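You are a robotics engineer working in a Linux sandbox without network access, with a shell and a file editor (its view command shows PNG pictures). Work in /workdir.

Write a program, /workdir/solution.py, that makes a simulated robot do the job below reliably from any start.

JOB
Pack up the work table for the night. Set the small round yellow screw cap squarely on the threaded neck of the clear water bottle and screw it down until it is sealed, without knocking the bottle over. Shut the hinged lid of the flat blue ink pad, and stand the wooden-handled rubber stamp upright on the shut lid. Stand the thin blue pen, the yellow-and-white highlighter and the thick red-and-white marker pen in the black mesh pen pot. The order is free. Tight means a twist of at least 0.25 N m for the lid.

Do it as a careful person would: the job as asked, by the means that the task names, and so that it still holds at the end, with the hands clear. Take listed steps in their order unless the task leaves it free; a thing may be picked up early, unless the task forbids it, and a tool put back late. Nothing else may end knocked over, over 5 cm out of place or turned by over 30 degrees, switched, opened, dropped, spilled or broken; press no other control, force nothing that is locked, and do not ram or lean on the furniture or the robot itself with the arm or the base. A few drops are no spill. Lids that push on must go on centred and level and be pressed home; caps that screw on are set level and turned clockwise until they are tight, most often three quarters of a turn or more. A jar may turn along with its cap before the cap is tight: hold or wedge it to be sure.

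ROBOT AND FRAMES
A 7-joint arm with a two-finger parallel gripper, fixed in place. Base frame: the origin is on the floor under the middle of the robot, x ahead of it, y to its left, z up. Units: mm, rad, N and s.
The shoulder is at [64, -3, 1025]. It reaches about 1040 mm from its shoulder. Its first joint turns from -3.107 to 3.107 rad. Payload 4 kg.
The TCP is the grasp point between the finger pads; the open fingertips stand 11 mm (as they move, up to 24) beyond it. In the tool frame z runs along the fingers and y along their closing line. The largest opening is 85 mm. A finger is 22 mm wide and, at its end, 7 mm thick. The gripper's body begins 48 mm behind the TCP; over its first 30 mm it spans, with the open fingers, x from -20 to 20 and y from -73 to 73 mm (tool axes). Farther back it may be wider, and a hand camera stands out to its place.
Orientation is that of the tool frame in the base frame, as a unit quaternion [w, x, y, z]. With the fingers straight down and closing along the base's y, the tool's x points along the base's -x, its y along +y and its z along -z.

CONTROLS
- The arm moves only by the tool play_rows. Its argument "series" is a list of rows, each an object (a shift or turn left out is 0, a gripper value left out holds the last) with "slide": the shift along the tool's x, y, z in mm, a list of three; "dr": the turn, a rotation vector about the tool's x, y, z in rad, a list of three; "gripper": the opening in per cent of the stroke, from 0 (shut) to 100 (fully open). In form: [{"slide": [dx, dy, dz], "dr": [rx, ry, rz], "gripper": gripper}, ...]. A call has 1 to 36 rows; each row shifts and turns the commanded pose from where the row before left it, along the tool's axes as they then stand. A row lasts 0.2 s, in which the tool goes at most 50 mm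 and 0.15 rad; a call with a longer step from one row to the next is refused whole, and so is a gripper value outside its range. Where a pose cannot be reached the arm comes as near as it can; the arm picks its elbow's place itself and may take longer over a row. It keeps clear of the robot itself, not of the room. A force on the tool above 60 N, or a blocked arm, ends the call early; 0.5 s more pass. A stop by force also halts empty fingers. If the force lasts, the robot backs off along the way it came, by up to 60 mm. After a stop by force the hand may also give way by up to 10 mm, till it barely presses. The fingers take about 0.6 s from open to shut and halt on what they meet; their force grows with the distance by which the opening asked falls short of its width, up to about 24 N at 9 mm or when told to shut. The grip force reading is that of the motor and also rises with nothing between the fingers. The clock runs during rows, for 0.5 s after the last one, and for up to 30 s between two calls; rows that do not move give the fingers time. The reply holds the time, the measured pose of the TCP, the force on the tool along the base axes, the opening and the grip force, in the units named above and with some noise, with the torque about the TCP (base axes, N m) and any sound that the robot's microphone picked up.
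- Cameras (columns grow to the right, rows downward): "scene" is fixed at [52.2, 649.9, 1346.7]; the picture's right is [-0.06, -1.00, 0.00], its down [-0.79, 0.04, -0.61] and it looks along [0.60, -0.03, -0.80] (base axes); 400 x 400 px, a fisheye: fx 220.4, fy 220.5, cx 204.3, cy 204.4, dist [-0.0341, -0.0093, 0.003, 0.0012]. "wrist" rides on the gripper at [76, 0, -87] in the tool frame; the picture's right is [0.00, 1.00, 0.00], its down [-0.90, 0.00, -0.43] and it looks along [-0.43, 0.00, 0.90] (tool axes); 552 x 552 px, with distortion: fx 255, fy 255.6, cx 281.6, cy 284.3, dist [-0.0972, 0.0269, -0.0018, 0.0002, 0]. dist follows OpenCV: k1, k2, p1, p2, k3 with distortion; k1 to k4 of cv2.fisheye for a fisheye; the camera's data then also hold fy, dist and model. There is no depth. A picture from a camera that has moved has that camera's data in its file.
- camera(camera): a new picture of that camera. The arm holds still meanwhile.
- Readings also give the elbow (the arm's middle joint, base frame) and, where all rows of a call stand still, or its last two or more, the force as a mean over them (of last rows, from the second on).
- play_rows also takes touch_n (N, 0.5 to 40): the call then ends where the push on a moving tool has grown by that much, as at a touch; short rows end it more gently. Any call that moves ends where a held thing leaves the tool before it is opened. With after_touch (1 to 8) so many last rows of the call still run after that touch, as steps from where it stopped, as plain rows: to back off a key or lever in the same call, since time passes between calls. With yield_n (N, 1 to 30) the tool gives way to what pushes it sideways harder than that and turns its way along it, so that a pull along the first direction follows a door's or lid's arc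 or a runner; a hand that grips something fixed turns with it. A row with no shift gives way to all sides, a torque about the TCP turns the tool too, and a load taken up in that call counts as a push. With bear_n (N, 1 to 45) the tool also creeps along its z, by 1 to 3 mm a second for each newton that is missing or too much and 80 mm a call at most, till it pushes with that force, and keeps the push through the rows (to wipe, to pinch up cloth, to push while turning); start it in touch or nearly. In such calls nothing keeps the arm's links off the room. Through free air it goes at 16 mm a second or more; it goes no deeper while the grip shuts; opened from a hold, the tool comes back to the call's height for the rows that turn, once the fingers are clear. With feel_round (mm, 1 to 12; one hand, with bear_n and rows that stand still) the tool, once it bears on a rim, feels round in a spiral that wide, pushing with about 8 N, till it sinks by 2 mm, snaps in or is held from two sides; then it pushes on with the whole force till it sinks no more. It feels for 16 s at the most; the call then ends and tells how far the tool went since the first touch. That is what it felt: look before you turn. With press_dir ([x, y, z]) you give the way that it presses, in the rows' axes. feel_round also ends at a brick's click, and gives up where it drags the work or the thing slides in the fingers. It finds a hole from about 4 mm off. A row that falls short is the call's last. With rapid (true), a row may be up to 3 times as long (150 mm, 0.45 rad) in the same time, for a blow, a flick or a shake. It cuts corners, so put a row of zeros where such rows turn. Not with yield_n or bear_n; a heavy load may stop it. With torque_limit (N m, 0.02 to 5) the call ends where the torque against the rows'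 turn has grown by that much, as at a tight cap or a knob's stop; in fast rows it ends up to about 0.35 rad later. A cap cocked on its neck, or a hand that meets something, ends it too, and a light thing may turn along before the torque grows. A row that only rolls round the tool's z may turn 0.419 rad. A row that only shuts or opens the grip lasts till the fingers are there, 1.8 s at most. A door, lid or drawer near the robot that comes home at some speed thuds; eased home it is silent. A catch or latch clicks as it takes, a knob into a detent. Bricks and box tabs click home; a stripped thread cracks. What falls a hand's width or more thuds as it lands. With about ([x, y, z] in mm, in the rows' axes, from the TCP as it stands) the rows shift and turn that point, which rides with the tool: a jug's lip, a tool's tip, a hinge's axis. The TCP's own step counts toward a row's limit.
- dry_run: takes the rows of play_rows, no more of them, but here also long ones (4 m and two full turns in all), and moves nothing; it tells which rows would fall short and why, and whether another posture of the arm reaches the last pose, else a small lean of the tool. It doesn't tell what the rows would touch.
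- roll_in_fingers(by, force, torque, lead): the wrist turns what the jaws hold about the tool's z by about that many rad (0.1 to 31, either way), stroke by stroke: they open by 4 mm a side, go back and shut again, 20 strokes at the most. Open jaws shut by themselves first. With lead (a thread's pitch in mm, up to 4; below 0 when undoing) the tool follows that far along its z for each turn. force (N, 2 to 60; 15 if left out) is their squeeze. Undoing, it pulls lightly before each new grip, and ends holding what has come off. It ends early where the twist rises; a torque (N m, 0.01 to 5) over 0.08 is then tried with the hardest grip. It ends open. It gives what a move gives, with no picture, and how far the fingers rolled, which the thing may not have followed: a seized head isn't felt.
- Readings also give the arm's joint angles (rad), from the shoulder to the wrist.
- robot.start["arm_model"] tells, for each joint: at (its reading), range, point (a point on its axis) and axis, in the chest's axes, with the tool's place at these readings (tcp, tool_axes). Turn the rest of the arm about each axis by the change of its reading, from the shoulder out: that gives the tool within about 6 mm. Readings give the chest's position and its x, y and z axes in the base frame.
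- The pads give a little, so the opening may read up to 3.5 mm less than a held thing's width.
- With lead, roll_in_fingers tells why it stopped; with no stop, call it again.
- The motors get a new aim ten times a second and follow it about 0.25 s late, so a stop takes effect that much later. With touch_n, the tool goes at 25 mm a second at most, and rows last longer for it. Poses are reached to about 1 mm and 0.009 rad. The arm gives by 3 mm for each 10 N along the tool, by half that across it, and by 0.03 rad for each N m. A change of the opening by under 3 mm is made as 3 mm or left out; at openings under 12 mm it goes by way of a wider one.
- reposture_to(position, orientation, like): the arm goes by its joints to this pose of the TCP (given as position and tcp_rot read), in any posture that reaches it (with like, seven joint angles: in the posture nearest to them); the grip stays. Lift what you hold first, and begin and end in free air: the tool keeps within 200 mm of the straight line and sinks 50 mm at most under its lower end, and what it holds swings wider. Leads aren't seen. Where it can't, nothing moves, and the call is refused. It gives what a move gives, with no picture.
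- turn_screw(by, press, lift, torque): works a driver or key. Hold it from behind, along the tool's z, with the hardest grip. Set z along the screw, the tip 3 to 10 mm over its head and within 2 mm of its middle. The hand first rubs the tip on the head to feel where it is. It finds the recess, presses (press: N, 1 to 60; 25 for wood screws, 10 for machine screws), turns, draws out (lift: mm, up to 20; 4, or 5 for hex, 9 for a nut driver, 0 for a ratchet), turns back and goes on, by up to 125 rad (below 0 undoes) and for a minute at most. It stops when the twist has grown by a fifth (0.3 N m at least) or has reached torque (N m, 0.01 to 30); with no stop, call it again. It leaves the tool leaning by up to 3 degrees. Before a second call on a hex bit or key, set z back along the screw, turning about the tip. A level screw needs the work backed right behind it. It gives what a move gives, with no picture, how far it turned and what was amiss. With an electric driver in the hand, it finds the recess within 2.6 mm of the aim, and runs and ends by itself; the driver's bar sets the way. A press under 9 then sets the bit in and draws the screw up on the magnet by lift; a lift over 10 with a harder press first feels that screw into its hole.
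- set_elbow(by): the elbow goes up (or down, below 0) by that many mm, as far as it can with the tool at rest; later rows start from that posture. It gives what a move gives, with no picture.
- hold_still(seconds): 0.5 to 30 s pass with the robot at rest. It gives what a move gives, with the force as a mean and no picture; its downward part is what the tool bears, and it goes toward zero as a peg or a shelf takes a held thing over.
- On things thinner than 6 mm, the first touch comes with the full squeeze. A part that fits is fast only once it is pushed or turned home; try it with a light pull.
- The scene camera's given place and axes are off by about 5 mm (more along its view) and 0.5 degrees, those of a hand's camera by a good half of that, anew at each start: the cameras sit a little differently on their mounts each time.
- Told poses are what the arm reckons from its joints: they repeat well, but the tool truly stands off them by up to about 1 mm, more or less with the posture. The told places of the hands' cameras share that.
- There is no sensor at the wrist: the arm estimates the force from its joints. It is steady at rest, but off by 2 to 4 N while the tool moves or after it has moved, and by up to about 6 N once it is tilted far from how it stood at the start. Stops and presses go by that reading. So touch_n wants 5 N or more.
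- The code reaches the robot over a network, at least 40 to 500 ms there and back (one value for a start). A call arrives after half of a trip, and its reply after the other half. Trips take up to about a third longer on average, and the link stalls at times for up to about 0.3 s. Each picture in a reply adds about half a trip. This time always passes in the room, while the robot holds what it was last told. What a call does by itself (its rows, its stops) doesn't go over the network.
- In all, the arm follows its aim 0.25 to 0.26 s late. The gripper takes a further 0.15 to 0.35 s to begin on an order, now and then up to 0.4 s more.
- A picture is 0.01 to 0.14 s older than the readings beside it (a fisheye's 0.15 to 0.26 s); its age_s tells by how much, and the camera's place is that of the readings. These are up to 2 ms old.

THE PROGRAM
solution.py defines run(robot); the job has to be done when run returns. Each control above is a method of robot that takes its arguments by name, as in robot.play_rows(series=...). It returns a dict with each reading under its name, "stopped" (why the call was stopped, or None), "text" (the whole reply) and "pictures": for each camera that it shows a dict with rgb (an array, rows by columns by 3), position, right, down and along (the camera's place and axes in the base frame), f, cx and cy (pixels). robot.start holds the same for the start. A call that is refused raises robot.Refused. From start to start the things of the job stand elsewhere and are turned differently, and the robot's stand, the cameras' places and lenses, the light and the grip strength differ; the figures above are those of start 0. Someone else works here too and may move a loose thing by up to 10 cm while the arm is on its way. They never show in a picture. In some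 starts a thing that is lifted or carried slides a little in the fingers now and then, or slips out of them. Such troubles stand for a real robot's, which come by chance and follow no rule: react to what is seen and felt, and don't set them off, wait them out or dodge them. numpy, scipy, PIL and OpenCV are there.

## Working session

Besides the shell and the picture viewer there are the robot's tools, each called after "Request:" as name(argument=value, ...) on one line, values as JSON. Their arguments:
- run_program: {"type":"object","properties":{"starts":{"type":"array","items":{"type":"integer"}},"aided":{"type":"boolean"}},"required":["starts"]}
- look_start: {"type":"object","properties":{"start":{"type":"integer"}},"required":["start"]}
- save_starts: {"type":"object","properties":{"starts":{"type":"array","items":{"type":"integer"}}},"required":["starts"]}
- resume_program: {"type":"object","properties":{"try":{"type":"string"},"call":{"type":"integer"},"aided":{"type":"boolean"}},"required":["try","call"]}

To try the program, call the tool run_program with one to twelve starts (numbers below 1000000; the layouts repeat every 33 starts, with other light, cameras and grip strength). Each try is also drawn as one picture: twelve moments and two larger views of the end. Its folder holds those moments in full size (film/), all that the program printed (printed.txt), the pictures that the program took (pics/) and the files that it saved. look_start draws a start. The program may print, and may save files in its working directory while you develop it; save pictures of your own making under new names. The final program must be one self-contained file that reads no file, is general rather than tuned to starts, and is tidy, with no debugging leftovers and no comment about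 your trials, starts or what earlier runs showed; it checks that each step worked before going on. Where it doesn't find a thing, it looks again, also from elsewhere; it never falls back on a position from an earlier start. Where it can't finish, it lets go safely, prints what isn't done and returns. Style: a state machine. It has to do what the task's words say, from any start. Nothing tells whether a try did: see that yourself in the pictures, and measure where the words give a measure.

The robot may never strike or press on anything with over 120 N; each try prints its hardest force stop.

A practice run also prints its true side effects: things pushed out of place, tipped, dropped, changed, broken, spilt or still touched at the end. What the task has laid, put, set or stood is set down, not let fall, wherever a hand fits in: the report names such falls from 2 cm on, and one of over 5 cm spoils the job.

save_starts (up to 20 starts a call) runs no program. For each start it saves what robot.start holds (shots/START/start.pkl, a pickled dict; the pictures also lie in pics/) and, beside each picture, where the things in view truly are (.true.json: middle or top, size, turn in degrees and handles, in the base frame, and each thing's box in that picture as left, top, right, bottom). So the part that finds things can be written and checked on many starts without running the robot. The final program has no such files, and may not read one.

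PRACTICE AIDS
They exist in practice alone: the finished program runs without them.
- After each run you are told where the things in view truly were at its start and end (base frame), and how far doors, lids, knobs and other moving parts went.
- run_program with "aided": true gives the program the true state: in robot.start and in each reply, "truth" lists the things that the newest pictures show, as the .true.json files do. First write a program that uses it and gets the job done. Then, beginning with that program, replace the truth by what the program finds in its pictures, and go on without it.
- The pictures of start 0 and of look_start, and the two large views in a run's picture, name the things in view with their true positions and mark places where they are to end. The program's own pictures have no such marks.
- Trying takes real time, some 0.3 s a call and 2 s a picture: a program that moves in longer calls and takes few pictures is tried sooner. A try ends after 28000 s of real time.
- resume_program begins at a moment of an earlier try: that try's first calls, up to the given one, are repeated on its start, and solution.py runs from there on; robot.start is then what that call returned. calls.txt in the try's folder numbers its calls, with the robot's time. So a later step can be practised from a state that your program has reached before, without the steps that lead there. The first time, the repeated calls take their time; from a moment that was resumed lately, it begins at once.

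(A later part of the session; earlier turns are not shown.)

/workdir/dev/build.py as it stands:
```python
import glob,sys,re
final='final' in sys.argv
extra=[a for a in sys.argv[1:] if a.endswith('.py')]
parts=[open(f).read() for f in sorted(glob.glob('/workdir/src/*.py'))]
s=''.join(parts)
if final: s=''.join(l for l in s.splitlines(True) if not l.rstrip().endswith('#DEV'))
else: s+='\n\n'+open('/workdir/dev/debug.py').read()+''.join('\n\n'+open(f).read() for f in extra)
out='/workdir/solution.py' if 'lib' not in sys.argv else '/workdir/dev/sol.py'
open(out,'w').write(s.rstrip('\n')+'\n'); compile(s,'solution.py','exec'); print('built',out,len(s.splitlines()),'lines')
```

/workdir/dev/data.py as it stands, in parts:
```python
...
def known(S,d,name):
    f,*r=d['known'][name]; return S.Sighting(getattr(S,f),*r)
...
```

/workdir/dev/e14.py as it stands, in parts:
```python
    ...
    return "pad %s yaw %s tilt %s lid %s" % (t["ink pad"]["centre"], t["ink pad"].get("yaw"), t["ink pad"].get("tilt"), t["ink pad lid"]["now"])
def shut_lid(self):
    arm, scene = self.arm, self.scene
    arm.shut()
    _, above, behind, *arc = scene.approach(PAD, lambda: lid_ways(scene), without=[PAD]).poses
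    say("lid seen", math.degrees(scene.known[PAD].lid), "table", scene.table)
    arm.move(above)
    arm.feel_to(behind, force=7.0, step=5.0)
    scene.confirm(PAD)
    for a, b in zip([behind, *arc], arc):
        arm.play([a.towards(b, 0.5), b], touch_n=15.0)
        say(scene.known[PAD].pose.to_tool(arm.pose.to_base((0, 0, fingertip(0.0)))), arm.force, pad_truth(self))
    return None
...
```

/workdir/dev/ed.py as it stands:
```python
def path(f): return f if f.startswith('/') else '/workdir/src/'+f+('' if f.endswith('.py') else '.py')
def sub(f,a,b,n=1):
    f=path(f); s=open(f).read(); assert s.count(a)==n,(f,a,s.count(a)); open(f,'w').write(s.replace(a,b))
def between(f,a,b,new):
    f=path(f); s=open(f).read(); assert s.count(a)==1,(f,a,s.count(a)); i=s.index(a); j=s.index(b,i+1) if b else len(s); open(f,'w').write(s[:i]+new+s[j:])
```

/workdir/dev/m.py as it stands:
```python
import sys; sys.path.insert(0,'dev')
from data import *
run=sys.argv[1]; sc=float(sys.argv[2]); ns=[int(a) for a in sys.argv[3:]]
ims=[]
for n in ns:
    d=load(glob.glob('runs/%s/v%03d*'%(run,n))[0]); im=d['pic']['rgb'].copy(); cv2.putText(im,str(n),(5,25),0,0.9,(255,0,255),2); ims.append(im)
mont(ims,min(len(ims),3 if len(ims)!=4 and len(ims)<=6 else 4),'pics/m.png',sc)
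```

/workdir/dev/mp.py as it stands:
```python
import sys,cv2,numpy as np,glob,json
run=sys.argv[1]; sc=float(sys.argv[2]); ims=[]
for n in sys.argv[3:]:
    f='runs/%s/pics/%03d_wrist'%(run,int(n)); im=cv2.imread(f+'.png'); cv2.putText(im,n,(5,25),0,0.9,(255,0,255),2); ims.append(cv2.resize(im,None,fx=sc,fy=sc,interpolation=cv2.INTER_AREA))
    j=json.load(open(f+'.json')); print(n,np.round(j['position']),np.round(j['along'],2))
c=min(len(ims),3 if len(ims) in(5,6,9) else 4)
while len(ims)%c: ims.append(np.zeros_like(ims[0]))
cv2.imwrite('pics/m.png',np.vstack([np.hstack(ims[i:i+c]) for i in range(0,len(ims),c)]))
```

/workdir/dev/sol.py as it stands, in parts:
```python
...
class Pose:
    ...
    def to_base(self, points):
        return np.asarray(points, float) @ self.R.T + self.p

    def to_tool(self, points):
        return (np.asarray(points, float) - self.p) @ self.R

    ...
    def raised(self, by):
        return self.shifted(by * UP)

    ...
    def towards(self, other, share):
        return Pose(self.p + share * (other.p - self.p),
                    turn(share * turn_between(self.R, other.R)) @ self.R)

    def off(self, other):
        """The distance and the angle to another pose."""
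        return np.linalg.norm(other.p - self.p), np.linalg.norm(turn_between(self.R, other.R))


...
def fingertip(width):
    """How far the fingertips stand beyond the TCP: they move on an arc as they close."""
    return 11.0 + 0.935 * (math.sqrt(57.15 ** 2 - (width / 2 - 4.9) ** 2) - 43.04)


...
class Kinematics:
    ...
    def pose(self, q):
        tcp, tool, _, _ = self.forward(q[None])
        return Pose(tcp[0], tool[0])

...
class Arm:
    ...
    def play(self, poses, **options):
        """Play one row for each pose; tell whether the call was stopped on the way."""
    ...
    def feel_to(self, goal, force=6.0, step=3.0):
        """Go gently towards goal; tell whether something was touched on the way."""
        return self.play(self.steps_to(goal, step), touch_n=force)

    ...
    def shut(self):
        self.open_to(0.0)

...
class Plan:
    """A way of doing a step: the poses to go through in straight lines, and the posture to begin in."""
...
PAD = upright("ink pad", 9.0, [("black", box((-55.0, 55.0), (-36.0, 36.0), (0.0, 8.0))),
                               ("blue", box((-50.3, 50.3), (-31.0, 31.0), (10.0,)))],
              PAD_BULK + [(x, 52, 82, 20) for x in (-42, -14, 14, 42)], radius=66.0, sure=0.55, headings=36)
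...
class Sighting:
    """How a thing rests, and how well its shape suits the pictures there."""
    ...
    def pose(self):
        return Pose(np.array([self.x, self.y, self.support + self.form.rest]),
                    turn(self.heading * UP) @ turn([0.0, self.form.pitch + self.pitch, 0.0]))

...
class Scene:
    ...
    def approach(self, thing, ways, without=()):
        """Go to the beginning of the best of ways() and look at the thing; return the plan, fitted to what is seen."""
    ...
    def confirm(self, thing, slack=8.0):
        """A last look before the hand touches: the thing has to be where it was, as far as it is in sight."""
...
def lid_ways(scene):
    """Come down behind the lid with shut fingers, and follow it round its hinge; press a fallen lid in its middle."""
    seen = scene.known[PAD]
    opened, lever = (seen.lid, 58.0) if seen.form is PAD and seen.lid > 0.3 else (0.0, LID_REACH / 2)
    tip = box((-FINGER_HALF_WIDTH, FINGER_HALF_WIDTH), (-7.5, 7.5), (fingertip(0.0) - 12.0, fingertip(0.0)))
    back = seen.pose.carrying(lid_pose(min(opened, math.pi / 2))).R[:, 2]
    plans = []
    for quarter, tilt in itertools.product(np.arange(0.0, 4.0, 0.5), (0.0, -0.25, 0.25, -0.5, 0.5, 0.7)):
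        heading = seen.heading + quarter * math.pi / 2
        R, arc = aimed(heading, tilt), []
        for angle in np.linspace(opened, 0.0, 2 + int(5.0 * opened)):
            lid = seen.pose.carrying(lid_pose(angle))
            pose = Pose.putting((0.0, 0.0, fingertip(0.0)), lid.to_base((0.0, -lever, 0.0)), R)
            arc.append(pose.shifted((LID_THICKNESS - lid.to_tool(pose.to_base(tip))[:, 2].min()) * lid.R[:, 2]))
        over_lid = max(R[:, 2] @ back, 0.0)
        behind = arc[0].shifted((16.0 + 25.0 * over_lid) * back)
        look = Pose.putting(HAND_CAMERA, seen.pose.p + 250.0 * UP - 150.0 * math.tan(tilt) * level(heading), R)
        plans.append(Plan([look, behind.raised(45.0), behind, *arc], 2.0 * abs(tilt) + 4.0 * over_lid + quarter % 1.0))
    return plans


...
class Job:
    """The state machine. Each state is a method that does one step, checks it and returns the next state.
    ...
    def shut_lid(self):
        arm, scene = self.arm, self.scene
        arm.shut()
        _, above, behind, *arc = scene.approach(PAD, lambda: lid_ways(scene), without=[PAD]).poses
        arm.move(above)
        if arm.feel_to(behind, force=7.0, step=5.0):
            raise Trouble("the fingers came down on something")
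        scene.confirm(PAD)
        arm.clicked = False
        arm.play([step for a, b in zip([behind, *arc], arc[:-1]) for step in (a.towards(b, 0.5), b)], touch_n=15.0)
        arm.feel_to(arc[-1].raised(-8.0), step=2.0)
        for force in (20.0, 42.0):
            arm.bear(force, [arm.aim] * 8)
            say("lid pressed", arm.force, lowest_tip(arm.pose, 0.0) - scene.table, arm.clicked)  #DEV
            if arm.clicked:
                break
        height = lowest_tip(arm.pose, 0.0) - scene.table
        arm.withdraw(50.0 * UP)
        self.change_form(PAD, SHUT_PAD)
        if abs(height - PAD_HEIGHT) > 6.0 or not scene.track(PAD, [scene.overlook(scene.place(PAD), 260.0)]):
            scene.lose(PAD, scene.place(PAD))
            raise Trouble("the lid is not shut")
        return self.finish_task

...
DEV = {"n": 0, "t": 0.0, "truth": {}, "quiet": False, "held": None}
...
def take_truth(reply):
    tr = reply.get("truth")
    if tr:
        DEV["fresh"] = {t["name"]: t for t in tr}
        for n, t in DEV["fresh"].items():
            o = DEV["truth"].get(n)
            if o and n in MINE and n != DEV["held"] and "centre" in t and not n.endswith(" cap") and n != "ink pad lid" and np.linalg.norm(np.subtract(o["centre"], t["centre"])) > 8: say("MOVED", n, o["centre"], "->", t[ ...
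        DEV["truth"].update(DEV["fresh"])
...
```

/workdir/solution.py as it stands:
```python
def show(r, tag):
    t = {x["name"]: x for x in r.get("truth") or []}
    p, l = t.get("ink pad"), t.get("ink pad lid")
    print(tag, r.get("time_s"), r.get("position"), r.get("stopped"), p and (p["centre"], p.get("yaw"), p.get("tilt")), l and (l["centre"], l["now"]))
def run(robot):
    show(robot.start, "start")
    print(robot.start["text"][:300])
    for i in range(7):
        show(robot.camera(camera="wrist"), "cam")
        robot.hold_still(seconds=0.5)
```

```bash
cd /workdir && cat > dev/e15.py <<'EOF'
def pad_truth(job):
    r = job.scene.robot.camera(camera="wrist"); take_truth(r); t = DEV["truth"]
    return "pad %s yaw %s tilt %s lid %s" % (t["ink pad"]["centre"], t["ink pad"].get("yaw"), t["ink pad"].get("tilt"), t["ink pad lid"]["now"])
def run(robot):
    job = Job(robot); scene, arm = job.scene, job.arm
    print(pad_truth(job)); t = DEV["truth"]["ink pad"]
    scene.planner.table = 781.19
    scene.known[PAD] = Sighting(PAD, t["centre"][0], t["centre"][1] + 1, 781.19, math.radians(t["yaw"]), lid=math.radians(111.4))
    plan = min(lid_ways(scene), key=lambda p: p.poses[2].off(arm.pose)[0] + 100 * p.poses[2].off(arm.pose)[1])
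    _, above, behind, *arc = plan.poses
    print("off", behind.off(arm.pose))
    rows = [step for a, b in zip([behind, *arc], arc[:-1]) for step in (a.towards(b, 0.5), b)]
    n = DEV.get("part", 99)
    for i in range(0, len(rows), n):
        arm.play(rows[i:i + n], touch_n=15.0)
        print(DEV["t"], i, scene.known[PAD].pose.to_tool(arm.pose.to_base((0, 0, fingertip(0.0)))).round(1), pad_truth(job))
EOF
python3 dev/build.py dev/e15.py
```

```text
built /workdir/solution.py 2160 lines
```

Request:
resume_program(try="050_start101", call=26, aided=true)

```text
start 101: the program ran to its end; ended at 77 s after 3 calls; force stops 0; side effects: none; picture: runs/053_start101/film.png
truly, at the start (base frame, mm): water bottle middle [575.0, 91.0, 886.0], turned 136.0 degrees; ink pad lid middle [450.0, 531.0, 822.0], turned to 110.0 degrees (shut 0.0, open 180.0); rubber stamp middle [451.0, 342.0, 817.0], turned 22.0 degrees; ink pad middle [471.0, 581.0, 786.0], turned 157.0 degrees; pen middle [676.0, 119.0, 785.0], turned -62.0 degrees; pen pot middle [788.0, 289.0, 829.0], turned -20.0 degrees; highlighter middle [540.0, -47.0, 788.0], turned 0.0 degrees; marker pen middle [441.0, -101.0, 789.0], turned 0.0 degrees
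truly, at the end (base frame, mm): water bottle middle [575.0, 91.0, 886.0], turned 136.0 degrees; ink pad lid middle [497.0, 669.0, 801.0], turned to 11.9 degrees (shut 0.0, open 180.0); rubber stamp middle [451.0, 342.0, 817.0], turned 22.0 degrees; ink pad middle [497.0, 671.0, 786.0], turned 160.0 degrees; pen middle [676.0, 119.0, 785.0], turned -62.0 degrees; pen pot middle [788.0, 289.0, 829.0], turned -20.0 degrees; highlighter middle [540.0, -47.0, 788.0], turned 0.0 degrees; marker pen middle [441.0, -101.0, 789.0], turned 0.0 degrees; dust cloth middle [757.0, 723.0, 781.0], its own corners [[600.0, 869.0, 781.0], [609.0, 587.0, 783.0], [896.0, 586.0, 781.0], [888.0, 869.0, 781.0]], 100% lying open; poetry book cover middle [730.0, 466.0, 811.0], turned to -0.0 degrees (shut 0.0, open 180.0); book middle [730.0, 462.0, 795.0], turned -90.0 degrees; lid middle [510.0, 250.0, 786.0], turned -90.0 degrees; book label middle [882.0, 450.0, 780.0], turned -90.0 degrees
truly, parts that move: ink pad lid turns from 0 (shut) to 180 (open) degrees: 110 at the start, 11.9 to 110.1 on the way, 11.9 at the end; poetry book cover turns from 0 (shut) to 180 (open) degrees: -0 at the start, -0 to -0 on the way, -0 at the end; left table drawer slides from 0 (shut) to 330 (open) mm: 0 at the start, 0 to 0 on the way, 0 at the end
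pad [497.0, 671.0, 786.0] yaw 160.0 tilt 0 lid 110.1
off (np.float64(0.809222707630302), np.float64(0.0022419815572432855))
76.8 0 [  0.4 -19.3  20.9] pad [497.0, 671.0, 786.0] yaw 160.0 tilt 0 lid 11.9
```

```bash
cd /workdir && sed -i '1i DEV["part"]=4' dev/e15.py && python3 dev/build.py dev/e15.py
```

```text
built /workdir/solution.py 2161 lines
```

Request:
resume_program(try="049_start101", call=18, aided=true)

```text
start 101: the program ran to its end; ended at 70 s after 11 calls; force stops 0; side effects: none; picture: runs/054_start101/film.png
truly, at the start (base frame, mm): water bottle middle [575.0, 91.0, 886.0], turned 136.0 degrees; ink pad lid middle [450.0, 531.0, 822.0], turned to 110.0 degrees (shut 0.0, open 180.0); rubber stamp middle [451.0, 342.0, 817.0], turned 22.0 degrees; ink pad middle [471.0, 581.0, 786.0], turned 157.0 degrees; pen middle [676.0, 119.0, 785.0], turned -62.0 degrees; pen pot middle [788.0, 289.0, 829.0], turned -20.0 degrees; highlighter middle [540.0, -47.0, 788.0], turned 0.0 degrees; marker pen middle [441.0, -101.0, 789.0], turned 0.0 degrees
truly, at the end (base frame, mm): water bottle middle [575.0, 91.0, 886.0], turned 136.0 degrees; ink pad lid middle [489.0, 618.0, 821.0], turned to 52.6 degrees (shut 0.0, open 180.0); rubber stamp middle [451.0, 342.0, 817.0], turned 22.0 degrees; ink pad middle [497.0, 634.0, 786.0], turned 156.0 degrees; pen middle [676.0, 119.0, 785.0], turned -62.0 degrees; pen pot middle [788.0, 289.0, 829.0], turned -20.0 degrees; highlighter middle [540.0, -47.0, 788.0], turned 0.0 degrees; marker pen middle [441.0, -101.0, 789.0], turned 0.0 degrees; poetry book cover middle [730.0, 466.0, 811.0], turned to -0.0 degrees (shut 0.0, open 180.0); book middle [730.0, 462.0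, 795.0], turned -90.0 degrees; dust cloth middle [757.0, 723.0, 781.0], its own corners [[600.0, 869.0, 781.0], [609.0, 587.0, 783.0], [896.0, 586.0, 781.0], [888.0, 869.0, 781.0]], 100% lying open; lid middle [510.0, 250.0, 786.0], turned -90.0 degrees; book label middle [882.0, 450.0, 780.0], turned -90.0 degrees
truly, parts that move: ink pad lid turns from 0 (shut) to 180 (open) degrees: 110 at the start, 52.6 to 110.2 on the way, 52.6 at the end; poetry book cover turns from 0 (shut) to 180 (open) degrees: -0 at the start, -0 to -0 on the way, -0 at the end
pad [471.0, 581.0, 786.0] yaw 157.0 tilt 0 lid 110.0
off (np.float64(1.723864376958755), np.float64(0.012898097170972907))
60.8 0 [ 0.4 63.5 53.6] pad [496.0, 633.0, 786.0] yaw 156.0 tilt 0 lid 110.2
62.8 4 [ 0.1 40.2 60. ] pad [496.0, 633.0, 786.0] yaw 156.0 tilt 0 lid 110.2
65.0 8 [ 0.8 13.9 55.5] pad [496.0, 633.0, 786.0] yaw 156.0 tilt 0 lid 105.6
67.2 12 [ 0.6 -6.8 40.3] pad [496.0, 634.0, 786.0] yaw 156.0 tilt 0 lid 86.6
69.4 16 [  0.3 -19.6  17.8] pad [497.0, 634.0, 786.0] yaw 156.0 tilt 0 lid 52.6
```

```bash
cd /workdir
cat src/60_finding.py
```

```text
# ---------------------------------------------------------------------------- finding things

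COLOURS = ("yellow", "red", "maroon", "blue", "black", "grey", "white", "wood")
MAP_STEP = 2.0


def colour_evidence(view):
    """For each colour, how surely each pixel shows it: from -1 to 1, and 0 where the hand hides it."""
    red, green, blue = np.moveaxis(np.log(view.rgb.astype(np.float32) + 8.0), 2, 0)
    warm, cool = red - green, blue - green
    tint = warm + 0.83 * cool
    wood = (warm > 0.2) & (np.abs(tint) < 0.1) & (view.free > 0)
    light = green - np.median(np.r_[green[wood], [math.log(135.0)] * 2000])
    glare = np.clip((view.rgb[..., 0] - 240.0) / 12.0, 0.0, 1.0)
    tests = {"yellow": [(-tint - 0.13 - 0.09 * glare) / 0.07, (warm + 0.12) / 0.06, (light + 0.9) / 0.2],
             "red": [(tint - 0.5) / 0.2],
             "maroon": [(tint - 0.16) / 0.08, (0.8 - tint) / 0.15],
             "blue": [(cool - warm - 0.15) / 0.15],
             "black": [(-light - 0.18) / 0.12, (0.25 - warm) / 0.08, (0.3 + warm - cool) / 0.1],
             "grey": [(0.2 - light) / 0.3, (0.2 - warm) / 0.07, (0.06 + warm - cool) / 0.06],
             "white": [(light - 0.2) / 0.1, (cool + 0.18) / 0.08, (0.2 - warm) / 0.1],
             "wood": [(warm - 0.2) / 0.06, (0.12 - np.abs(tint)) / 0.05]}
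    return [(np.clip(np.min(tests[colour], 0), -1.0, 1.0) * view.free).astype(np.float32) for colour in COLOURS]


def paint(size, pieces, pixels, depths):
    """A map of which colour (counted from 1) each pixel should show; near pieces hide far ones."""
    canvas = np.zeros(size, np.uint8)
    for i in np.argsort(depths)[::-1]:
        fill_outline(canvas, pixels[i], COLOURS.index(pieces[i][0]) + 1)
    return canvas


class Window:
    """The part of a view round a thing, scaled to a handy size, to compare shapes with."""

    def __init__(self, view, pieces):
        self.view = view
        points = np.vstack([piece for _, piece in pieces])
        pixels = view.project(points)
        per_mm = view.focal[0] / np.linalg.norm(points.mean(0) - view.camera.p)
        self.corner = pixels.min(0) - 14.0 * per_mm
        span = pixels.max(0) + 14.0 * per_mm - self.corner
        self.zoom = math.sqrt(20000.0 / span.prod())
        self.blur, self.rim = (1.0 + per_mm) * self.zoom, 5.0 * per_mm * self.zoom
        columns, rows = np.meshgrid(*(np.arange(length * self.zoom) for length in span))
        grid = np.dstack([columns, rows]) / self.zoom + self.corner
        self.free = sample(view.free, grid) > 0
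        self.evidence = np.stack([np.zeros(self.free.shape)] + [sample(layer, grid) for layer in view.evidence])
        self.index = np.arange(self.free.size).reshape(self.free.shape)

    def paint(self, pieces):
        points = np.vstack([piece for _, piece in pieces])
        starts = np.cumsum([0] + [len(piece) for _, piece in pieces])
        pixels = np.split((self.view.project(points) - self.corner) * self.zoom, starts[1:-1])
        middles = np.add.reduceat(points, starts[:-1]) / np.diff(starts)[:, None]
        return paint(self.free.shape, pieces, pixels, np.linalg.norm(middles - self.view.camera.p, axis=1))

    def support(self, pieces):
        """The number of the picture's pixels that speak for this shape, less those against it."""
        return self.evidence.take(self.paint(pieces) * np.int64(self.free.size) + self.index).sum() / self.zoom ** 2

    def in_sight(self, pieces):
        painted = self.paint(pieces) > 0
        return (painted & self.free).sum() / max(painted.sum(), 1)

    def agreement(self, pieces):
        """Near 1 where each part shows its colour and that colour ends at the outline."""
        painted = self.paint(pieces)
        layers = [layer for layer in np.unique(painted[self.free]) if layer]
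        if not layers:
            return 0.0
        away, nearest = distance_transform_edt(painted == 0, return_indices=True)
        shown = (self.evidence.take(painted[tuple(nearest)] * np.int64(self.free.size) + self.index) + 1.0) / 2
        inside = [shown[(painted == layer) & self.free].mean() for layer in layers]
        around = shown[(away > self.blur) & (away < self.blur + self.rim) & self.free]
        return float(np.prod(inside) ** (1.0 / len(inside)) - around.sum() / max(len(around), 1))


def fit(views, shape, start, steps, least_in_sight=0.5, stiffness=0.0):
    """The numbers near start for which shape(numbers) suits the views best, and how well (0 to 1)."""
    start, steps = np.asarray(start, float), np.asarray(steps, float)
    change = np.zeros(len(start))

    def cost(change):
        pieces = shape(start + change * steps)
        return stiffness * (change @ change) - sum(window.support(pieces) for window in windows)

    for size in (1.0, -0.3):
        pieces = shape(start + change * steps)
        windows = [window for window in (Window(view, pieces) for view in views)
                   if window.in_sight(pieces) > least_in_sight]
        if not windows:
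            return start, 0.0
        simplex = change + np.vstack([np.zeros(len(start)), size * np.eye(len(start))])
        change = minimize(cost, change, method="Nelder-Mead",
                          options={"initial_simplex": simplex, "xatol": 0.06 * abs(size), "fatol": np.inf}).x
    best = start + change * steps
    agreements = sorted(window.agreement(shape(best)) for window in windows)
    return best, float(np.mean(agreements[len(agreements) // 2:]))


def template(form, heading):
    """Weights for each colour's map that pick out a thing as seen from straight above."""
    pieces = form.at(Sighting(form, 0.0, 0.0, 0.0, heading).pose)
    half = math.ceil((form.radius + 12.0) / MAP_STEP)
    painted = paint((2 * half + 1,) * 2, pieces, [piece[:, :2] / MAP_STEP + half for _, piece in pieces],
                    [-piece[:, 2].max() for _, piece in pieces])
    around = cv2.dilate(painted, np.ones((9, 9), np.uint8)) > cv2.dilate(painted, np.ones((3, 3), np.uint8))
    around &= painted == 0
    layers = [layer for layer in np.unique(painted) if layer]
    return {layer - 1: ((painted == layer) / np.sum(painted == layer) - around / around.sum()) / len(layers)
            for layer in layers}


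def likely_places(form, views, support, middle, reach, count=4):
    """Rough sightings within reach of middle, where the views, seen from above, look like the thing."""
    offsets = np.arange(-reach - form.radius, reach + form.radius, MAP_STEP)
    x, y = np.meshgrid(middle[0] + offsets, middle[1] + offsets)
    pixels = [view.project(np.dstack([x, y, np.full(x.shape, support + form.rest)])) for view in views]
    seen = sum(sample(view.free, at).astype(np.float32) for view, at in zip(views, pixels))
    maps = {layer: sum(sample(view.evidence[layer] + view.free, at) for view, at in zip(views, pixels)) / (seen + 0.5)
            for layer in template(form, 0.0)}
    headings = np.linspace(0.0, 2 * math.pi, form.headings, endpoint=False)
    scores = np.stack([sum(cv2.filter2D(maps[layer], -1, weights) for layer, weights in template(form, heading).items())
                       for heading in headings])
    best, places = np.where(np.hypot(x - middle[0], y - middle[1]) < reach, scores.max(0), 0.0), []
    while len(places) < count and best.max() > 0.12:
        i = np.unravel_index(np.argmax(best), best.shape)
        places.append(Sighting(form, x[i], y[i], support, headings[np.argmax(scores[:, i[0], i[1]])]))
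        best[np.hypot(x - x[i], y - y[i]) < 25.0] = 0.0
    if form is PAD:
        return [replace(place, heading=place.heading + flip, lid=1.8) for place in places for flip in (0.0, math.pi)]
    return places


def side_up(cap, views):
    """Which way up a flat cap lies: its open side is a dark hollow within a bright rim."""
    rings = [at_height(cap.pose.p, cap.support) + turned((2 * CAP.rest, radius)) for radius in (7.0, 10.5, 14.3)]
    for view in sorted(views, key=lambda view: np.linalg.norm(view.camera.p - cap.pose.p)):
        pixels = view.project(np.stack(rings))
        if sample(view.free, pixels).mean() > 0.8:
            inner, outer, rim = np.median(sample(view.rgb[..., 1], pixels), axis=1)
            return OPEN_CAP if (inner + outer) / 2 < 0.92 * rim else CAP
    return cap.form


def refine(rough, views, fallen=False, least_in_sight=0.5):
    """Fit a sighting to the views. A fallen thing may also lie on something else, or lean on it."""
    form = rough.form
    steps = {"x": 4.0, "y": 4.0}
    if form.headings > 1:
        steps["heading"] = 0.08
    if form is PAD:
        steps["lid"] = 0.25
    if fallen:
        steps["support"] = 5.0
        if form in (*PENS, LYING_STAMP, STAMP_ON_END):
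            steps["pitch"] = 0.15

    def sighting(numbers):
        return replace(rough, **dict(zip(steps, numbers)))

    best, agreement = fit(views, lambda numbers: sighting(numbers).pieces(),
                          [getattr(rough, name) for name in steps], list(steps.values()), least_in_sight)
    seen = replace(sighting(best), agreement=agreement)
    return replace(seen, form=side_up(seen, views)) if form in (CAP, OPEN_CAP) else seen


def backing(sighting, views):
    """How many pixels in all the views speak for a sighting, less those against it."""
    return max(sum(Window(view, sighting.pieces()).support(sighting.pieces()) for view in views), 0.0)


def search(forms, views, support, middle, reach, fallen=False):
    """Sightings of a thing in any of these forms within reach of middle, the best first."""
    found = [refine(rough, views, fallen) for form in forms
             for rough in likely_places(form, views, support, middle, reach)]
    return sorted(found, key=lambda sighting: -sighting.agreement)
```

```bash
cd /workdir && cat > /tmp/ed2.py <<'EOF'
import sys; sys.path.insert(0,'dev')
from ed import *
sub('80_job',"""    plans = []
    for quarter, tilt in itertools.product(np.arange(0.0, 4.0, 0.5)""","""    plans, angles = [], np.linspace(opened, 0.0, 2 + int(3.0 * opened))
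    for quarter, tilt in itertools.product(np.arange(0.0, 4.0, 0.5)""")
sub('80_job',"for angle in np.linspace(opened, 0.0, 2 + int(5.0 * opened)):","for angle in angles:")
sub('80_job',"""        plans.append(Plan([look, behind.raised(45.0), behind, *arc], 2.0 * abs(tilt) + 4.0 * over_lid + quarter % 1.0))
""","""        plans.append(Plan([look, behind.raised(45.0), behind, *arc],
                          2.0 * abs(tilt) + 4.0 * over_lid + quarter % 1.0, angles))
""")
sub('80_job',"""    def shut_lid(self):
        arm, scene = self.arm, self.scene
        arm.shut()
        _, above, behind, *arc = scene.approach(PAD, lambda: lid_ways(scene), without=[PAD]).poses
""","""    def shut_lid(self):
        \"\"\"Push the lid over bit by bit, seeing that the pad stays put while the felt is in sight; press it home.\"\"\"
        arm, scene = self.arm, self.scene
        arm.shut()
        plan = scene.approach(PAD, lambda: lid_ways(scene), without=[PAD])
        _, above, behind, *arc = plan.poses
""")
sub('80_job',"""        arm.play([step for a, b in zip([behind, *arc], arc[:-1]) for step in (a.towards(b, 0.5), b)], touch_n=15.0)
""","""        for angle, pose in zip(plan.detail, arc[:-1]):
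            if arm.feel_to(pose, force=15.0, step=5.0):
                break
            if angle > 1.2:
                scene.known[PAD] = replace(scene.known[PAD], lid=angle)
                scene.confirm(PAD)
""")
EOF
python3 /tmp/ed2.py && echo 'DEV["tasks"]=["ink pad"]' > dev/e16.py && python3 dev/build.py dev/e16.py
```

```text
built /workdir/solution.py 2153 lines
```

Request:
run_program(starts=[101,40,41,42,44,46,47,48], aided=true)

```text
start 101: the program ran to its end; ended at 86 s after 32 calls; force stops 0; side effects: none; picture: runs/055_start101/film.png
truly, at the start (base frame, mm): water bottle middle [575.0, 91.0, 886.0], turned 136.0 degrees; ink pad lid middle [450.0, 531.0, 822.0], turned to 110.0 degrees (shut 0.0, open 180.0); rubber stamp middle [451.0, 342.0, 817.0], turned 22.0 degrees; ink pad middle [471.0, 581.0, 786.0], turned 157.0 degrees; pen middle [676.0, 119.0, 785.0], turned -62.0 degrees; pen pot middle [788.0, 289.0, 829.0], turned -20.0 degrees; highlighter middle [540.0, -47.0, 788.0], turned 0.0 degrees; marker pen middle [441.0, -101.0, 789.0], turned 0.0 degrees
truly, at the end (base frame, mm): water bottle middle [575.0, 91.0, 886.0], turned 136.0 degrees; ink pad lid middle [473.0, 583.0, 794.0], turned to -0.0 degrees (shut 0.0, open 180.0); rubber stamp middle [451.0, 342.0, 817.0], turned 22.0 degrees; pen middle [676.0, 119.0, 785.0], turned -62.0 degrees; pen pot middle [788.0, 289.0, 829.0], turned -20.0 degrees; highlighter middle [540.0, -47.0, 788.0], turned 0.0 degrees; marker pen middle [441.0, -101.0, 789.0], turned 0.0 degrees; lid middle [510.0, 250.0, 786.0], turned -90.0 degrees; poetry book cover middle [730.0, 466.0, 811.0], turned to -0.0 degrees (shut 0.0, open 180.0); book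 middle [730.0, 462.0, 795.0], turned -90.0 degrees; dust cloth middle [757.0, 723.0, 781.0], its own corners [[600.0, 869.0, 781.0], [609.0, 587.0, 783.0], [896.0, 586.0, 781.0], [888.0, 869.0, 781.0]], 100% lying open
truly, parts that move: ink pad lid turns from 0 (shut) to 180 (open) degrees: 110 at the start, -0 to 110 on the way, -0 at the end; poetry book cover turns from 0 (shut) to 180 (open) degrees: -0 at the start, -0 to -0 on the way, -0 at the end; spray bottle trigger turns from 0 (shut) to 20 (open) degrees: -0 at the start, -0 to -0 on the way, -0 at the end

start 40: the program ran to its end; ended at 155 s after 69 calls; force stops 0; side effects: none; picture: runs/055_start40/film.png
truly, at the start (base frame, mm): water bottle middle [584.0, 95.0, 886.0], turned 90.0 degrees; ink pad lid middle [636.0, 223.0, 822.0], turned to 110.0 degrees (shut 0.0, open 180.0); rubber stamp middle [528.0, 349.0, 817.0], turned 105.0 degrees; ink pad middle [582.0, 221.0, 786.0], turned -87.0 degrees; pen middle [388.0, 180.0, 785.0], turned -109.0 degrees; pen pot middle [727.0, 54.0, 829.0], turned 164.0 degrees; highlighter middle [490.0, -97.0, 788.0], turned 0.0 degrees; marker pen middle [391.0, -151.0, 789.0], turned 0.0 degrees
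truly, at the end (base frame, mm): water bottle middle [584.0, 95.0, 886.0], turned 90.0 degrees; ink pad lid middle [582.0, 221.0, 794.0], turned to -0.0 degrees (shut 0.0, open 180.0); rubber stamp middle [528.0, 349.0, 817.0], turned 105.0 degrees; ink pad middle [582.0, 221.0, 786.0], turned -87.0 degrees; pen middle [388.0, 180.0, 785.0], turned -109.0 degrees; pen pot middle [727.0, 54.0, 829.0], turned 164.0 degrees; highlighter middle [490.0, -97.0, 788.0], turned 0.0 degrees; marker pen middle [391.0, -151.0, 789.0], turned 0.0 degrees; lid middle [460.0, 200.0, 786.0], turned -90.0 degrees; poetry book cover middle [680.0, 416.0, 811.0], turned to -0.0 degrees (shut 0.0, open 180.0); book middle [680.0, 412.0, 795.0], turned -90.0 degrees; highlighter cap middle [491.0, -50.0, 788.0], turned 0.0 degrees; marker pen cap middle [392.0, -99.0, 789.0], turned 0.0 degrees; middle table drawer middle [498.0, -25.0, 657.0], slid to 0.0 (shut 0.0, open 330.0); sponge middle [875.0, 235.0, 796.0]; left table drawer middle [498.0, 495.0, 657.0], slid to 0.0 (shut 0.0, open 330.0)
truly, parts that move: ink pad lid turns from 0 (shut) to 180 (open) degrees: 110 at the start, 0 to 110 on the way, -0 at the end; poetry book cover turns from 0 (shut) to 180 (open) degrees: -0 at the start, -0 to -0 on the way, -0 at the end; spray bottle trigger turns from 0 (shut) to 20 (open) degrees: -0 at the start, -0 to -0 on the way, -0 at the end; middle table drawer slides from 0 (shut) to 330 (open) mm: 0 at the start, 0 to 0 on the way, 0 at the end; left table drawer slides from 0 (shut) to 330 (open) mm: 0 at the start, 0 to 0 on the way, 0 at the end
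Trouble with shutting the ink pad: the ink pad has moved.
Trouble with shutting the ink pad: the ink pad has moved.
Trouble with shutting the ink pad: the ink pad has moved.
Trouble with shutting the ink pad: the ink pad has moved.

start 41: the program ran to its end; ended at 79 s after 32 calls; force stops 0; side effects: none; picture: runs/055_start41/film.png
truly, at the start (base frame, mm): water bottle middle [611.0, -13.0, 886.0], turned 116.0 degrees; ink pad lid middle [486.0, 357.0, 822.0], turned to 110.0 degrees (shut 0.0, open 180.0); rubber stamp middle [812.0, 74.0, 817.0], turned -73.0 degrees; ink pad middle [539.0, 349.0, 786.0], turned 81.0 degrees; pen middle [445.0, 82.0, 785.0], turned -114.0 degrees; pen pot middle [655.0, 154.0, 829.0], turned -37.0 degrees; highlighter middle [540.0, -97.0, 788.0], turned 0.0 degrees; marker pen middle [441.0, -151.0, 789.0], turned 0.0 degrees; marker pen cap middle [442.0, -99.0, 789.0], turned 0.0 degrees; highlighter cap middle [541.0, -50.0, 788.0], turned 0.0 degrees; kitchen scale tare button middle [644.0, -225.0, 799.0], slid to -0.0 (shut 0.0, open 2.0); kitchen scale middle [730.0, -170.0, 789.0], turned -90.0 degrees
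truly, at the end (base frame, mm): water bottle middle [611.0, -13.0, 886.0], turned 116.0 degrees; ink pad lid middle [541.0, 350.0, 794.0], turned to -0.0 degrees (shut 0.0, open 180.0); rubber stamp middle [812.0, 74.0, 817.0], turned -73.0 degrees; pen middle [445.0, 82.0, 785.0], turned -114.0 degrees; pen pot middle [655.0, 154.0, 829.0], turned -37.0 degrees; lid middle [510.0, 200.0, 786.0], turned -90.0 degrees; poetry book cover middle [730.0, 416.0, 811.0], turned to -0.0 degrees (shut 0.0, open 180.0); book middle [730.0, 412.0, 795.0], turned -90.0 degrees; left table drawer middle [548.0, 495.0, 657.0], slid to 0.0 (shut 0.0, open 330.0); book label middle [882.0, 400.0, 780.0], turned -90.0 degrees
truly, parts that move: ink pad lid turns from 0 (shut) to 180 (open) degrees: 110 at the start, -0 to 110 on the way, -0 at the end; kitchen scale tare button slides from 0 (shut) to 2 (open) mm: -0 at the start, -0 to -0 on the way, -0 at the end; poetry book cover turns from 0 (shut) to 180 (open) degrees: -0 at the start, -0 to -0 on the way, -0 at the end; spray bottle trigger turns from 0 (shut) to 20 (open) degrees: -0 at the start, -0 to -0 on the way, -0 at the end; left table drawer slides from 0 (shut) to 330 (open) mm: 0 at the start, 0 to 0 on the way, 0 at the end; middle table drawer slides from 0 (shut) to 330 (open) mm: 0 at the start, 0 to 0 on the way, 0 at the end

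start 42: the program ran to its end; ended at 94 s after 35 calls; force stops 0; side effects: none; picture: runs/055_start42/film.png
truly, at the start (base frame, mm): water bottle middle [400.0, 33.0, 886.0], turned -43.0 degrees; ink pad lid middle [492.0, 519.0, 822.0], turned to 110.0 degrees (shut 0.0, open 180.0); rubber stamp middle [842.0, 92.0, 817.0], turned 125.0 degrees; ink pad middle [466.0, 566.0, 786.0], turned -151.0 degrees; pen middle [455.0, 221.0, 785.0], turned 97.0 degrees; pen pot middle [611.0, 142.0, 829.0], turned -23.0 degrees; highlighter middle [540.0, -47.0, 788.0], turned 0.0 degrees; marker pen middle [441.0, -101.0, 789.0], turned 0.0 degrees
truly, at the end (base frame, mm): water bottle middle [400.0, 33.0, 886.0], turned -43.0 degrees; ink pad lid middle [467.0, 567.0, 794.0], turned to -0.0 degrees (shut 0.0, open 180.0); rubber stamp middle [842.0, 92.0, 817.0], turned 125.0 degrees; pen middle [455.0, 221.0, 785.0], turned 97.0 degrees; pen pot middle [611.0, 142.0, 829.0], turned -23.0 degrees; highlighter middle [540.0, -47.0, 788.0], turned 0.0 degrees; marker pen middle [441.0, -101.0, 789.0], turned 0.0 degrees; left table drawer middle [548.0, 545.0, 657.0], slid to 0.0 (shut 0.0, open 330.0); lid middle [510.0, 250.0, 786.0], turned -90.0 degrees; poetry book cover middle [730.0, 466.0, 811.0], turned to -0.0 degrees (shut 0.0, open 180.0); book middle [730.0, 462.0, 795.0], turned -90.0 degrees; dust cloth middle [757.0, 723.0, 781.0], its own corners [[600.0, 869.0, 781.0], [609.0, 587.0, 783.0], [896.0, 586.0, 781.0], [888.0, 869.0, 781.0]], 100% lying open
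truly, parts that move: ink pad lid turns from 0 (shut) to 180 (open) degrees: 110 at the start, -0 to 110 on the way, -0 at the end; poetry book cover turns from 0 (shut) to 180 (open) degrees: -0 at the start, -0 to -0 on the way, -0 at the end; spray bottle trigger turns from 0 (shut) to 20 (open) degrees: -0 at the start, -0 to -0 on the way, -0 at the end; left table drawer slides from 0 (shut) to 330 (open) mm: 0 at the start, 0 to 0 on the way, 0 at the end

start 44: the program ran to its end; ended at 93 s after 32 calls; force stops 0; side effects: none; picture: runs/055_start44/film.png
truly, at the start (base frame, mm): water bottle middle [369.0, 214.0, 886.0], turned -175.0 degrees; ink pad lid middle [404.0, 588.0, 822.0], turned to 110.0 degrees (shut 0.0, open 180.0); rubber stamp middle [584.0, 118.0, 817.0], turned 40.0 degrees; ink pad middle [391.0, 536.0, 786.0], turned -13.0 degrees; pen middle [398.0, 11.0, 785.0], turned 84.0 degrees; pen pot middle [707.0, 164.0, 829.0], turned 141.0 degrees; highlighter middle [490.0, -97.0, 788.0], turned 0.0 degrees; marker pen middle [391.0, -151.0, 789.0], turned 0.0 degrees; marker pen cap middle [392.0, -99.0, 789.0], turned 0.0 degrees; highlighter cap middle [491.0, -50.0, 788.0], turned 0.0 degrees
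truly, at the end (base frame, mm): water bottle middle [369.0, 214.0, 886.0], turned -175.0 degrees; ink pad lid middle [391.0, 536.0, 794.0], turned to -0.0 degrees (shut 0.0, open 180.0); rubber stamp middle [584.0, 118.0, 817.0], turned 40.0 degrees; pen middle [398.0, 11.0, 785.0], turned 84.0 degrees; pen pot middle [707.0, 164.0, 829.0], turned 141.0 degrees; highlighter middle [490.0, -97.0, 788.0], turned 0.0 degrees; marker pen middle [391.0, -151.0, 789.0], turned 0.0 degrees; lid middle [460.0, 200.0, 786.0], turned -90.0 degrees; poetry book cover middle [680.0, 416.0, 811.0], turned to -0.0 degrees (shut 0.0, open 180.0); book middle [680.0, 412.0, 795.0], turned -90.0 degrees; dust cloth middle [707.0, 673.0, 781.0], its own corners [[550.0, 819.0, 781.0], [559.0, 537.0, 783.0], [846.0, 536.0, 781.0], [838.0, 819.0, 781.0]], 100% lying open
truly, parts that move: ink pad lid turns from 0 (shut) to 180 (open) degrees: 110 at the start, -0 to 110 on the way, -0 at the end; poetry book cover turns from 0 (shut) to 180 (open) degrees: -0 at the start, -0 to -0 on the way, -0 at the end; spray bottle trigger turns from 0 (shut) to 20 (open) degrees: -0 at the start, -0 to -0 on the way, -0 at the end

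start 46: the program ran to its end; ended at 81 s after 32 calls; force stops 0; side effects: none; picture: runs/055_start46/film.png
truly, at the start (base frame, mm): water bottle middle [362.0, 40.0, 886.0], turned -81.0 degrees; ink pad lid middle [462.0, 501.0, 822.0], turned to 110.0 degrees (shut 0.0, open 180.0); rubber stamp middle [425.0, 321.0, 817.0], turned 99.0 degrees; ink pad middle [439.0, 453.0, 786.0], turned -26.0 degrees; pen middle [482.0, -159.0, 785.0], turned 148.0 degrees; pen pot middle [604.0, 106.0, 829.0], turned 54.0 degrees; highlighter middle [490.0, -47.0, 788.0], turned 0.0 degrees; marker pen middle [391.0, -101.0, 789.0], turned 0.0 degrees; marker pen cap middle [392.0, -49.0, 789.0], turned 0.0 degrees; highlighter cap middle [491.0, 0.0, 788.0], turned 0.0 degrees
truly, at the end (base frame, mm): water bottle middle [362.0, 40.0, 886.0], turned -81.0 degrees; ink pad lid middle [440.0, 454.0, 794.0], turned to -0.0 degrees (shut 0.0, open 180.0); rubber stamp middle [425.0, 321.0, 817.0], turned 99.0 degrees; pen middle [482.0, -159.0, 785.0], turned 148.0 degrees; pen pot middle [604.0, 106.0, 829.0], turned 54.0 degrees; highlighter middle [490.0, -47.0, 788.0], turned 0.0 degrees; marker pen middle [391.0, -101.0, 789.0], turned 0.0 degrees; lid middle [460.0, 250.0, 786.0], turned -90.0 degrees; poetry book cover middle [680.0, 466.0, 811.0], turned to -0.0 degrees (shut 0.0, open 180.0); book middle [680.0, 462.0, 795.0], turned -90.0 degrees
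truly, parts that move: ink pad lid turns from 0 (shut) to 180 (open) degrees: 110 at the start, -0 to 110 on the way, -0 at the end; poetry book cover turns from 0 (shut) to 180 (open) degrees: -0 at the start, -0 to -0 on the way, -0 at the end; spray bottle trigger turns from 0 (shut) to 20 (open) degrees: -0 at the start, -0 to -0 on the way, -0 at the end; desk fan vanes turns from 0 (shut) to 180 (open) degrees: -0 at the start, -0 to -0 on the way, -0 at the end

start 47: the program ran to its end; ended at 85 s after 32 calls; force stops 0; side effects: none; picture: runs/055_start47/film.png
truly, at the start (base frame, mm): water bottle middle [336.0, 109.0, 886.0], turned 154.0 degrees; ink pad lid middle [466.0, 460.0, 822.0], turned to 110.0 degrees (shut 0.0, open 180.0); rubber stamp middle [391.0, 259.0, 817.0], turned 172.0 degrees; ink pad middle [476.0, 513.0, 786.0], turned 169.0 degrees; pen middle [328.0, -48.0, 785.0], turned 63.0 degrees; pen pot middle [718.0, 187.0, 829.0], turned 128.0 degrees; highlighter middle [490.0, -47.0, 788.0], turned 0.0 degrees; marker pen middle [391.0, -101.0, 789.0], turned 0.0 degrees; marker pen cap middle [392.0, -49.0, 789.0], turned 0.0 degrees; highlighter cap middle [491.0, 0.0, 788.0], turned 0.0 degrees; lid middle [460.0, 250.0, 786.0], turned -90.0 degrees
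truly, at the end (base frame, mm): water bottle middle [336.0, 109.0, 886.0], turned 154.0 degrees; ink pad lid middle [476.0, 513.0, 794.0], turned to -0.0 degrees (shut 0.0, open 180.0); rubber stamp middle [391.0, 259.0, 817.0], turned 172.0 degrees; pen middle [328.0, -48.0, 785.0], turned 63.0 degrees; pen pot middle [718.0, 187.0, 829.0], turned 128.0 degrees; highlighter middle [490.0, -47.0, 788.0], turned 0.0 degrees; marker pen middle [391.0, -101.0, 789.0], turned 0.0 degrees; left table drawer middle [498.0, 545.0, 657.0], slid to 0.0 (shut 0.0, open 330.0); poetry book cover middle [680.0, 466.0, 811.0], turned to -0.0 degrees (shut 0.0, open 180.0); book middle [680.0, 462.0, 795.0], turned -90.0 degrees; lid middle [460.0, 250.0, 786.0], turned -90.0 degrees; dust cloth middle [707.0, 723.0, 781.0], its own corners [[550.0, 869.0, 781.0], [559.0, 587.0, 783.0], [846.0, 586.0, 781.0], [838.0, 869.0, 781.0]], 100% lying open
truly, parts that move: ink pad lid turns from 0 (shut) to 180 (open) degrees: 110 at the start, 0 to 110 on the way, -0 at the end; poetry book cover turns from 0 (shut) to 180 (open) degrees: -0 at the start, -0 to -0 on the way, -0 at the end; desk fan vanes turns from 0 (shut) to 180 (open) degrees: -0 at the start, -0 to -0 on the way, -0 at the end; spray bottle trigger turns from 0 (shut) to 20 (open) degrees: -0 at the start, -0 to -0 on the way, -0 at the end; left table drawer slides from 0 (shut) to 330 (open) mm: 0 at the start, 0 to 0 on the way, 0 at the end

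start 48: the program ran to its end; ended at 78 s after 35 calls; force stops 0; side effects: none; picture: runs/055_start48/film.png
truly, at the start (base frame, mm): water bottle middle [396.0, 113.0, 886.0], turned -18.0 degrees; ink pad lid middle [454.0, 489.0, 822.0], turned to 110.0 degrees (shut 0.0, open 180.0); rubber stamp middle [675.0, 339.0, 817.0], turned -135.0 degrees; ink pad middle [448.0, 542.0, 786.0], turned -173.0 degrees; pen middle [566.0, 122.0, 785.0], turned -104.0 degrees; pen pot middle [674.0, 72.0, 829.0], turned -148.0 degrees; highlighter middle [540.0, -47.0, 788.0], turned 0.0 degrees; marker pen middle [441.0, -101.0, 789.0], turned 0.0 degrees
truly, at the end (base frame, mm): water bottle middle [396.0, 113.0, 886.0], turned -18.0 degrees; ink pad lid middle [448.0, 542.0, 794.0], turned to -0.0 degrees (shut 0.0, open 180.0); rubber stamp middle [675.0, 339.0, 817.0], turned -135.0 degrees; ink pad middle [448.0, 542.0, 786.0], turned -173.0 degrees; pen middle [566.0, 122.0, 785.0], turned -104.0 degrees; pen pot middle [674.0, 72.0, 829.0], turned -148.0 degrees; highlighter middle [540.0, -47.0, 788.0], turned 0.0 degrees; marker pen middle [441.0, -101.0, 789.0], turned 0.0 degrees; lid middle [510.0, 250.0, 786.0], turned -90.0 degrees; poetry book cover middle [730.0, 466.0, 811.0], turned to -0.0 degrees (shut 0.0, open 180.0); book middle [730.0, 462.0, 795.0], turned -90.0 degrees; dust cloth middle [757.0, 723.0, 781.0], its own corners [[600.0, 869.0, 781.0], [609.0, 587.0, 783.0], [896.0, 586.0, 781.0], [888.0, 869.0, 781.0]], 100% lying open
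truly, parts that move: ink pad lid turns from 0 (shut) to 180 (open) degrees: 110 at the start, 0 to 110 on the way, -0 at the end; poetry book cover turns from 0 (shut) to 180 (open) degrees: -0 at the start, -0 to -0 on the way, -0 at the end; spray bottle trigger turns from 0 (shut) to 20 (open) degrees: -0 at the start, -0 to -0 on the way, -0 at the end; left table drawer slides from 0 (shut) to 330 (open) mm: 0 at the start, 0 to 0 on the way, 0 at the end
```

```bash
cd /workdir && for d in runs/055_*; do echo "-- $d"; sed -n '/== shut_lid/,$p' $d/log.txt | grep -i "confirm\|trouble\|moved\|pressed\|SHUT_PAD" | cut -c1-110; done
```

```text
-- runs/055_start101
[63] confirm ink pad 1.00 0.88 0.45 0.00 v8
[66] confirm ink pad 0.97 0.88 0.48 0.00 v9
[68] confirm ink pad 0.98 0.85 0.33 0.00 v10
[70] confirm ink pad 0.99 0.80 0.33 0.00 v11
[81] lid pressed [-1.9,-4.3,15.8] 13.65 True
[85] find SHUT_PAD 0.96/0.00 [471.9,583.8] 157   err -1.1,0.8 v12 
-- runs/055_start40
[66] confirm ink pad NOT IN SIGHT v8
[69] confirm ink pad NOT IN SIGHT v9
[71] confirm ink pad 0.53 0.10 19.98 0.50 v10
[71] TROUBLE the ink pad has moved
[81] confirm ink pad NOT IN SIGHT v12
[84] confirm ink pad 0.52 0.09 21.69 0.36 v13
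[84] TROUBLE the ink pad has moved
[94] confirm ink pad NOT IN SIGHT v15
[96] confirm ink pad 0.53 0.00 0.00 0.00 v16
[96] TROUBLE the ink pad has moved
[107] inspect ('PAD', 0.96, 29567, 0.0, 0.0) ('PAD', 0.96, 29567, 0.0, 0.0) ('SHUT_PAD', 0.67, 1185, 0.0, 0.0)
[107] find PAD 0.96/0.67 [581.6,220.] 273  {'SHUT_PAD': 0.15} err -0.4,-1.0 v18 
[121] confirm ink pad NOT IN SIGHT v20
[123] confirm ink pad 0.55 0.12 22.43 0.57 v21
[123] TROUBLE the ink pad has moved
[133] confirm ink pad NOT IN SIGHT v23
[135] confirm ink pad 0.57 0.42 5.89 0.06 v24
[138] confirm ink pad 0.69 0.68 2.41 0.01 v25
[150] lid pressed [-3.4,-6.2,16.5] 13.09 True
[154] find SHUT_PAD 0.96/0.00 [581.4,220.3] 273   err -0.6,-0.7 v26 
-- runs/055_start41
[60] confirm ink pad 1.00 0.89 0.42 0.00 v8
[62] confirm ink pad 0.97 0.89 0.52 0.00 v9
[63] confirm ink pad 0.97 0.87 0.81 0.01 v10
[65] confirm ink pad 0.97 0.86 0.43 0.00 v11
[76] lid pressed [-2.,-3.2,16.7] 11.83 True
[79] find SHUT_PAD 0.96/0.00 [538.9,350.9] 81   err -2.1,0.9 v12 
-- runs/055_start42
[68] confirm ink pad 0.93 0.77 0.64 0.00 v8
[71] confirm ink pad 0.88 0.75 0.64 0.00 v9
[73] confirm ink pad 0.91 0.71 0.18 0.01 v10
[76] confirm ink pad 0.81 0.71 0.18 0.01 v11
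[89] lid pressed [-3.,-4.3,16.] 13.55 True
[94] find SHUT_PAD 0.97/0.00 [466.,568.6] 209   err -1.0,1.6 v12 
-- runs/055_start44
[67] confirm ink pad 0.88 0.93 1.14 0.01 v8
[69] confirm ink pad 0.81 0.94 1.10 0.01 v9
[72] confirm ink pad 0.80 0.85 1.00 0.00 v10
[75] confirm ink pad 0.69 0.86 1.36 0.01 v11
[87] lid pressed [-3.2,-4.2,16.9] 12.04 True
[92] find SHUT_PAD 0.95/0.00 [392.6,537.4] -14   err 1.6,1.4 v12 
-- runs/055_start46
[60] confirm ink pad 0.92 0.80 1.04 0.01 v8
[62] confirm ink pad 0.88 0.77 1.10 0.00 v9
[64] confirm ink pad 0.89 0.72 1.10 0.01 v10
[66] confirm ink pad 0.79 0.77 0.75 0.00 v11
[77] lid pressed [-3.7,-4.6,16.5] 12.09 True
[81] find SHUT_PAD 0.97/0.00 [438.7,452.5] 334   err -1.3,-1.5 v12 
-- runs/055_start47
[63] confirm ink pad 0.91 0.86 0.95 0.01 v8
[65] confirm ink pad 0.86 0.84 1.13 0.00 v9
[67] confirm ink pad 0.89 0.74 1.67 0.00 v10
[69] confirm ink pad 0.79 0.75 0.74 0.01 v11
[80] lid pressed [-3.9,-3.9,15.5] 13.67 True
[85] find SHUT_PAD 0.97/0.00 [473.8,515.3] 169   err -2.2,2.3 v12 
-- runs/055_start48
[58] confirm ink pad 0.92 0.78 0.88 0.00 v8
[60] confirm ink pad 0.87 0.76 0.71 0.01 v9
[62] confirm ink pad 0.90 0.69 0.83 0.01 v10
[63] confirm ink pad 0.80 0.70 0.70 0.00 v11
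[74] lid pressed [-4.1,-5.8,16.2] 12.75 True
[78] find SHUT_PAD 0.96/0.00 [448.,542.8] 187   err -0.0,0.8 v12 
```

```bash
cd /workdir && python3 dev/m.py 055_start40 0.55 7 8 9 10 24 25; grep -n "go \|find PAD" runs/055_start40/log.txt | sed -n 7,12p
```

```text
11:[33] find PAD 0.93/0.00 [581.8,220.7] 273   err -0.2,-0.3 v6 
19:[56] go 1 room 21.63 cost 1.23 [0.45,0.52,0.,1.47,-0.,1.16,-0.4]
20:[61] find PAD 0.96/0.00 [581.7,220.3] 273   err -0.3,-0.7 v7 
28:[73] go 1 room 21.16 cost 1.09 [0.45,0.52,0.,1.47,-0.,1.16,-0.4]
29:[76] find PAD 0.95/0.00 [581.2,220.1] 273   err -0.8,-0.9 v11 
36:[86] go 1 room 20.99 cost 1.10 [0.45,0.52,0.,1.47,-0.,1.15,-0.4]
```

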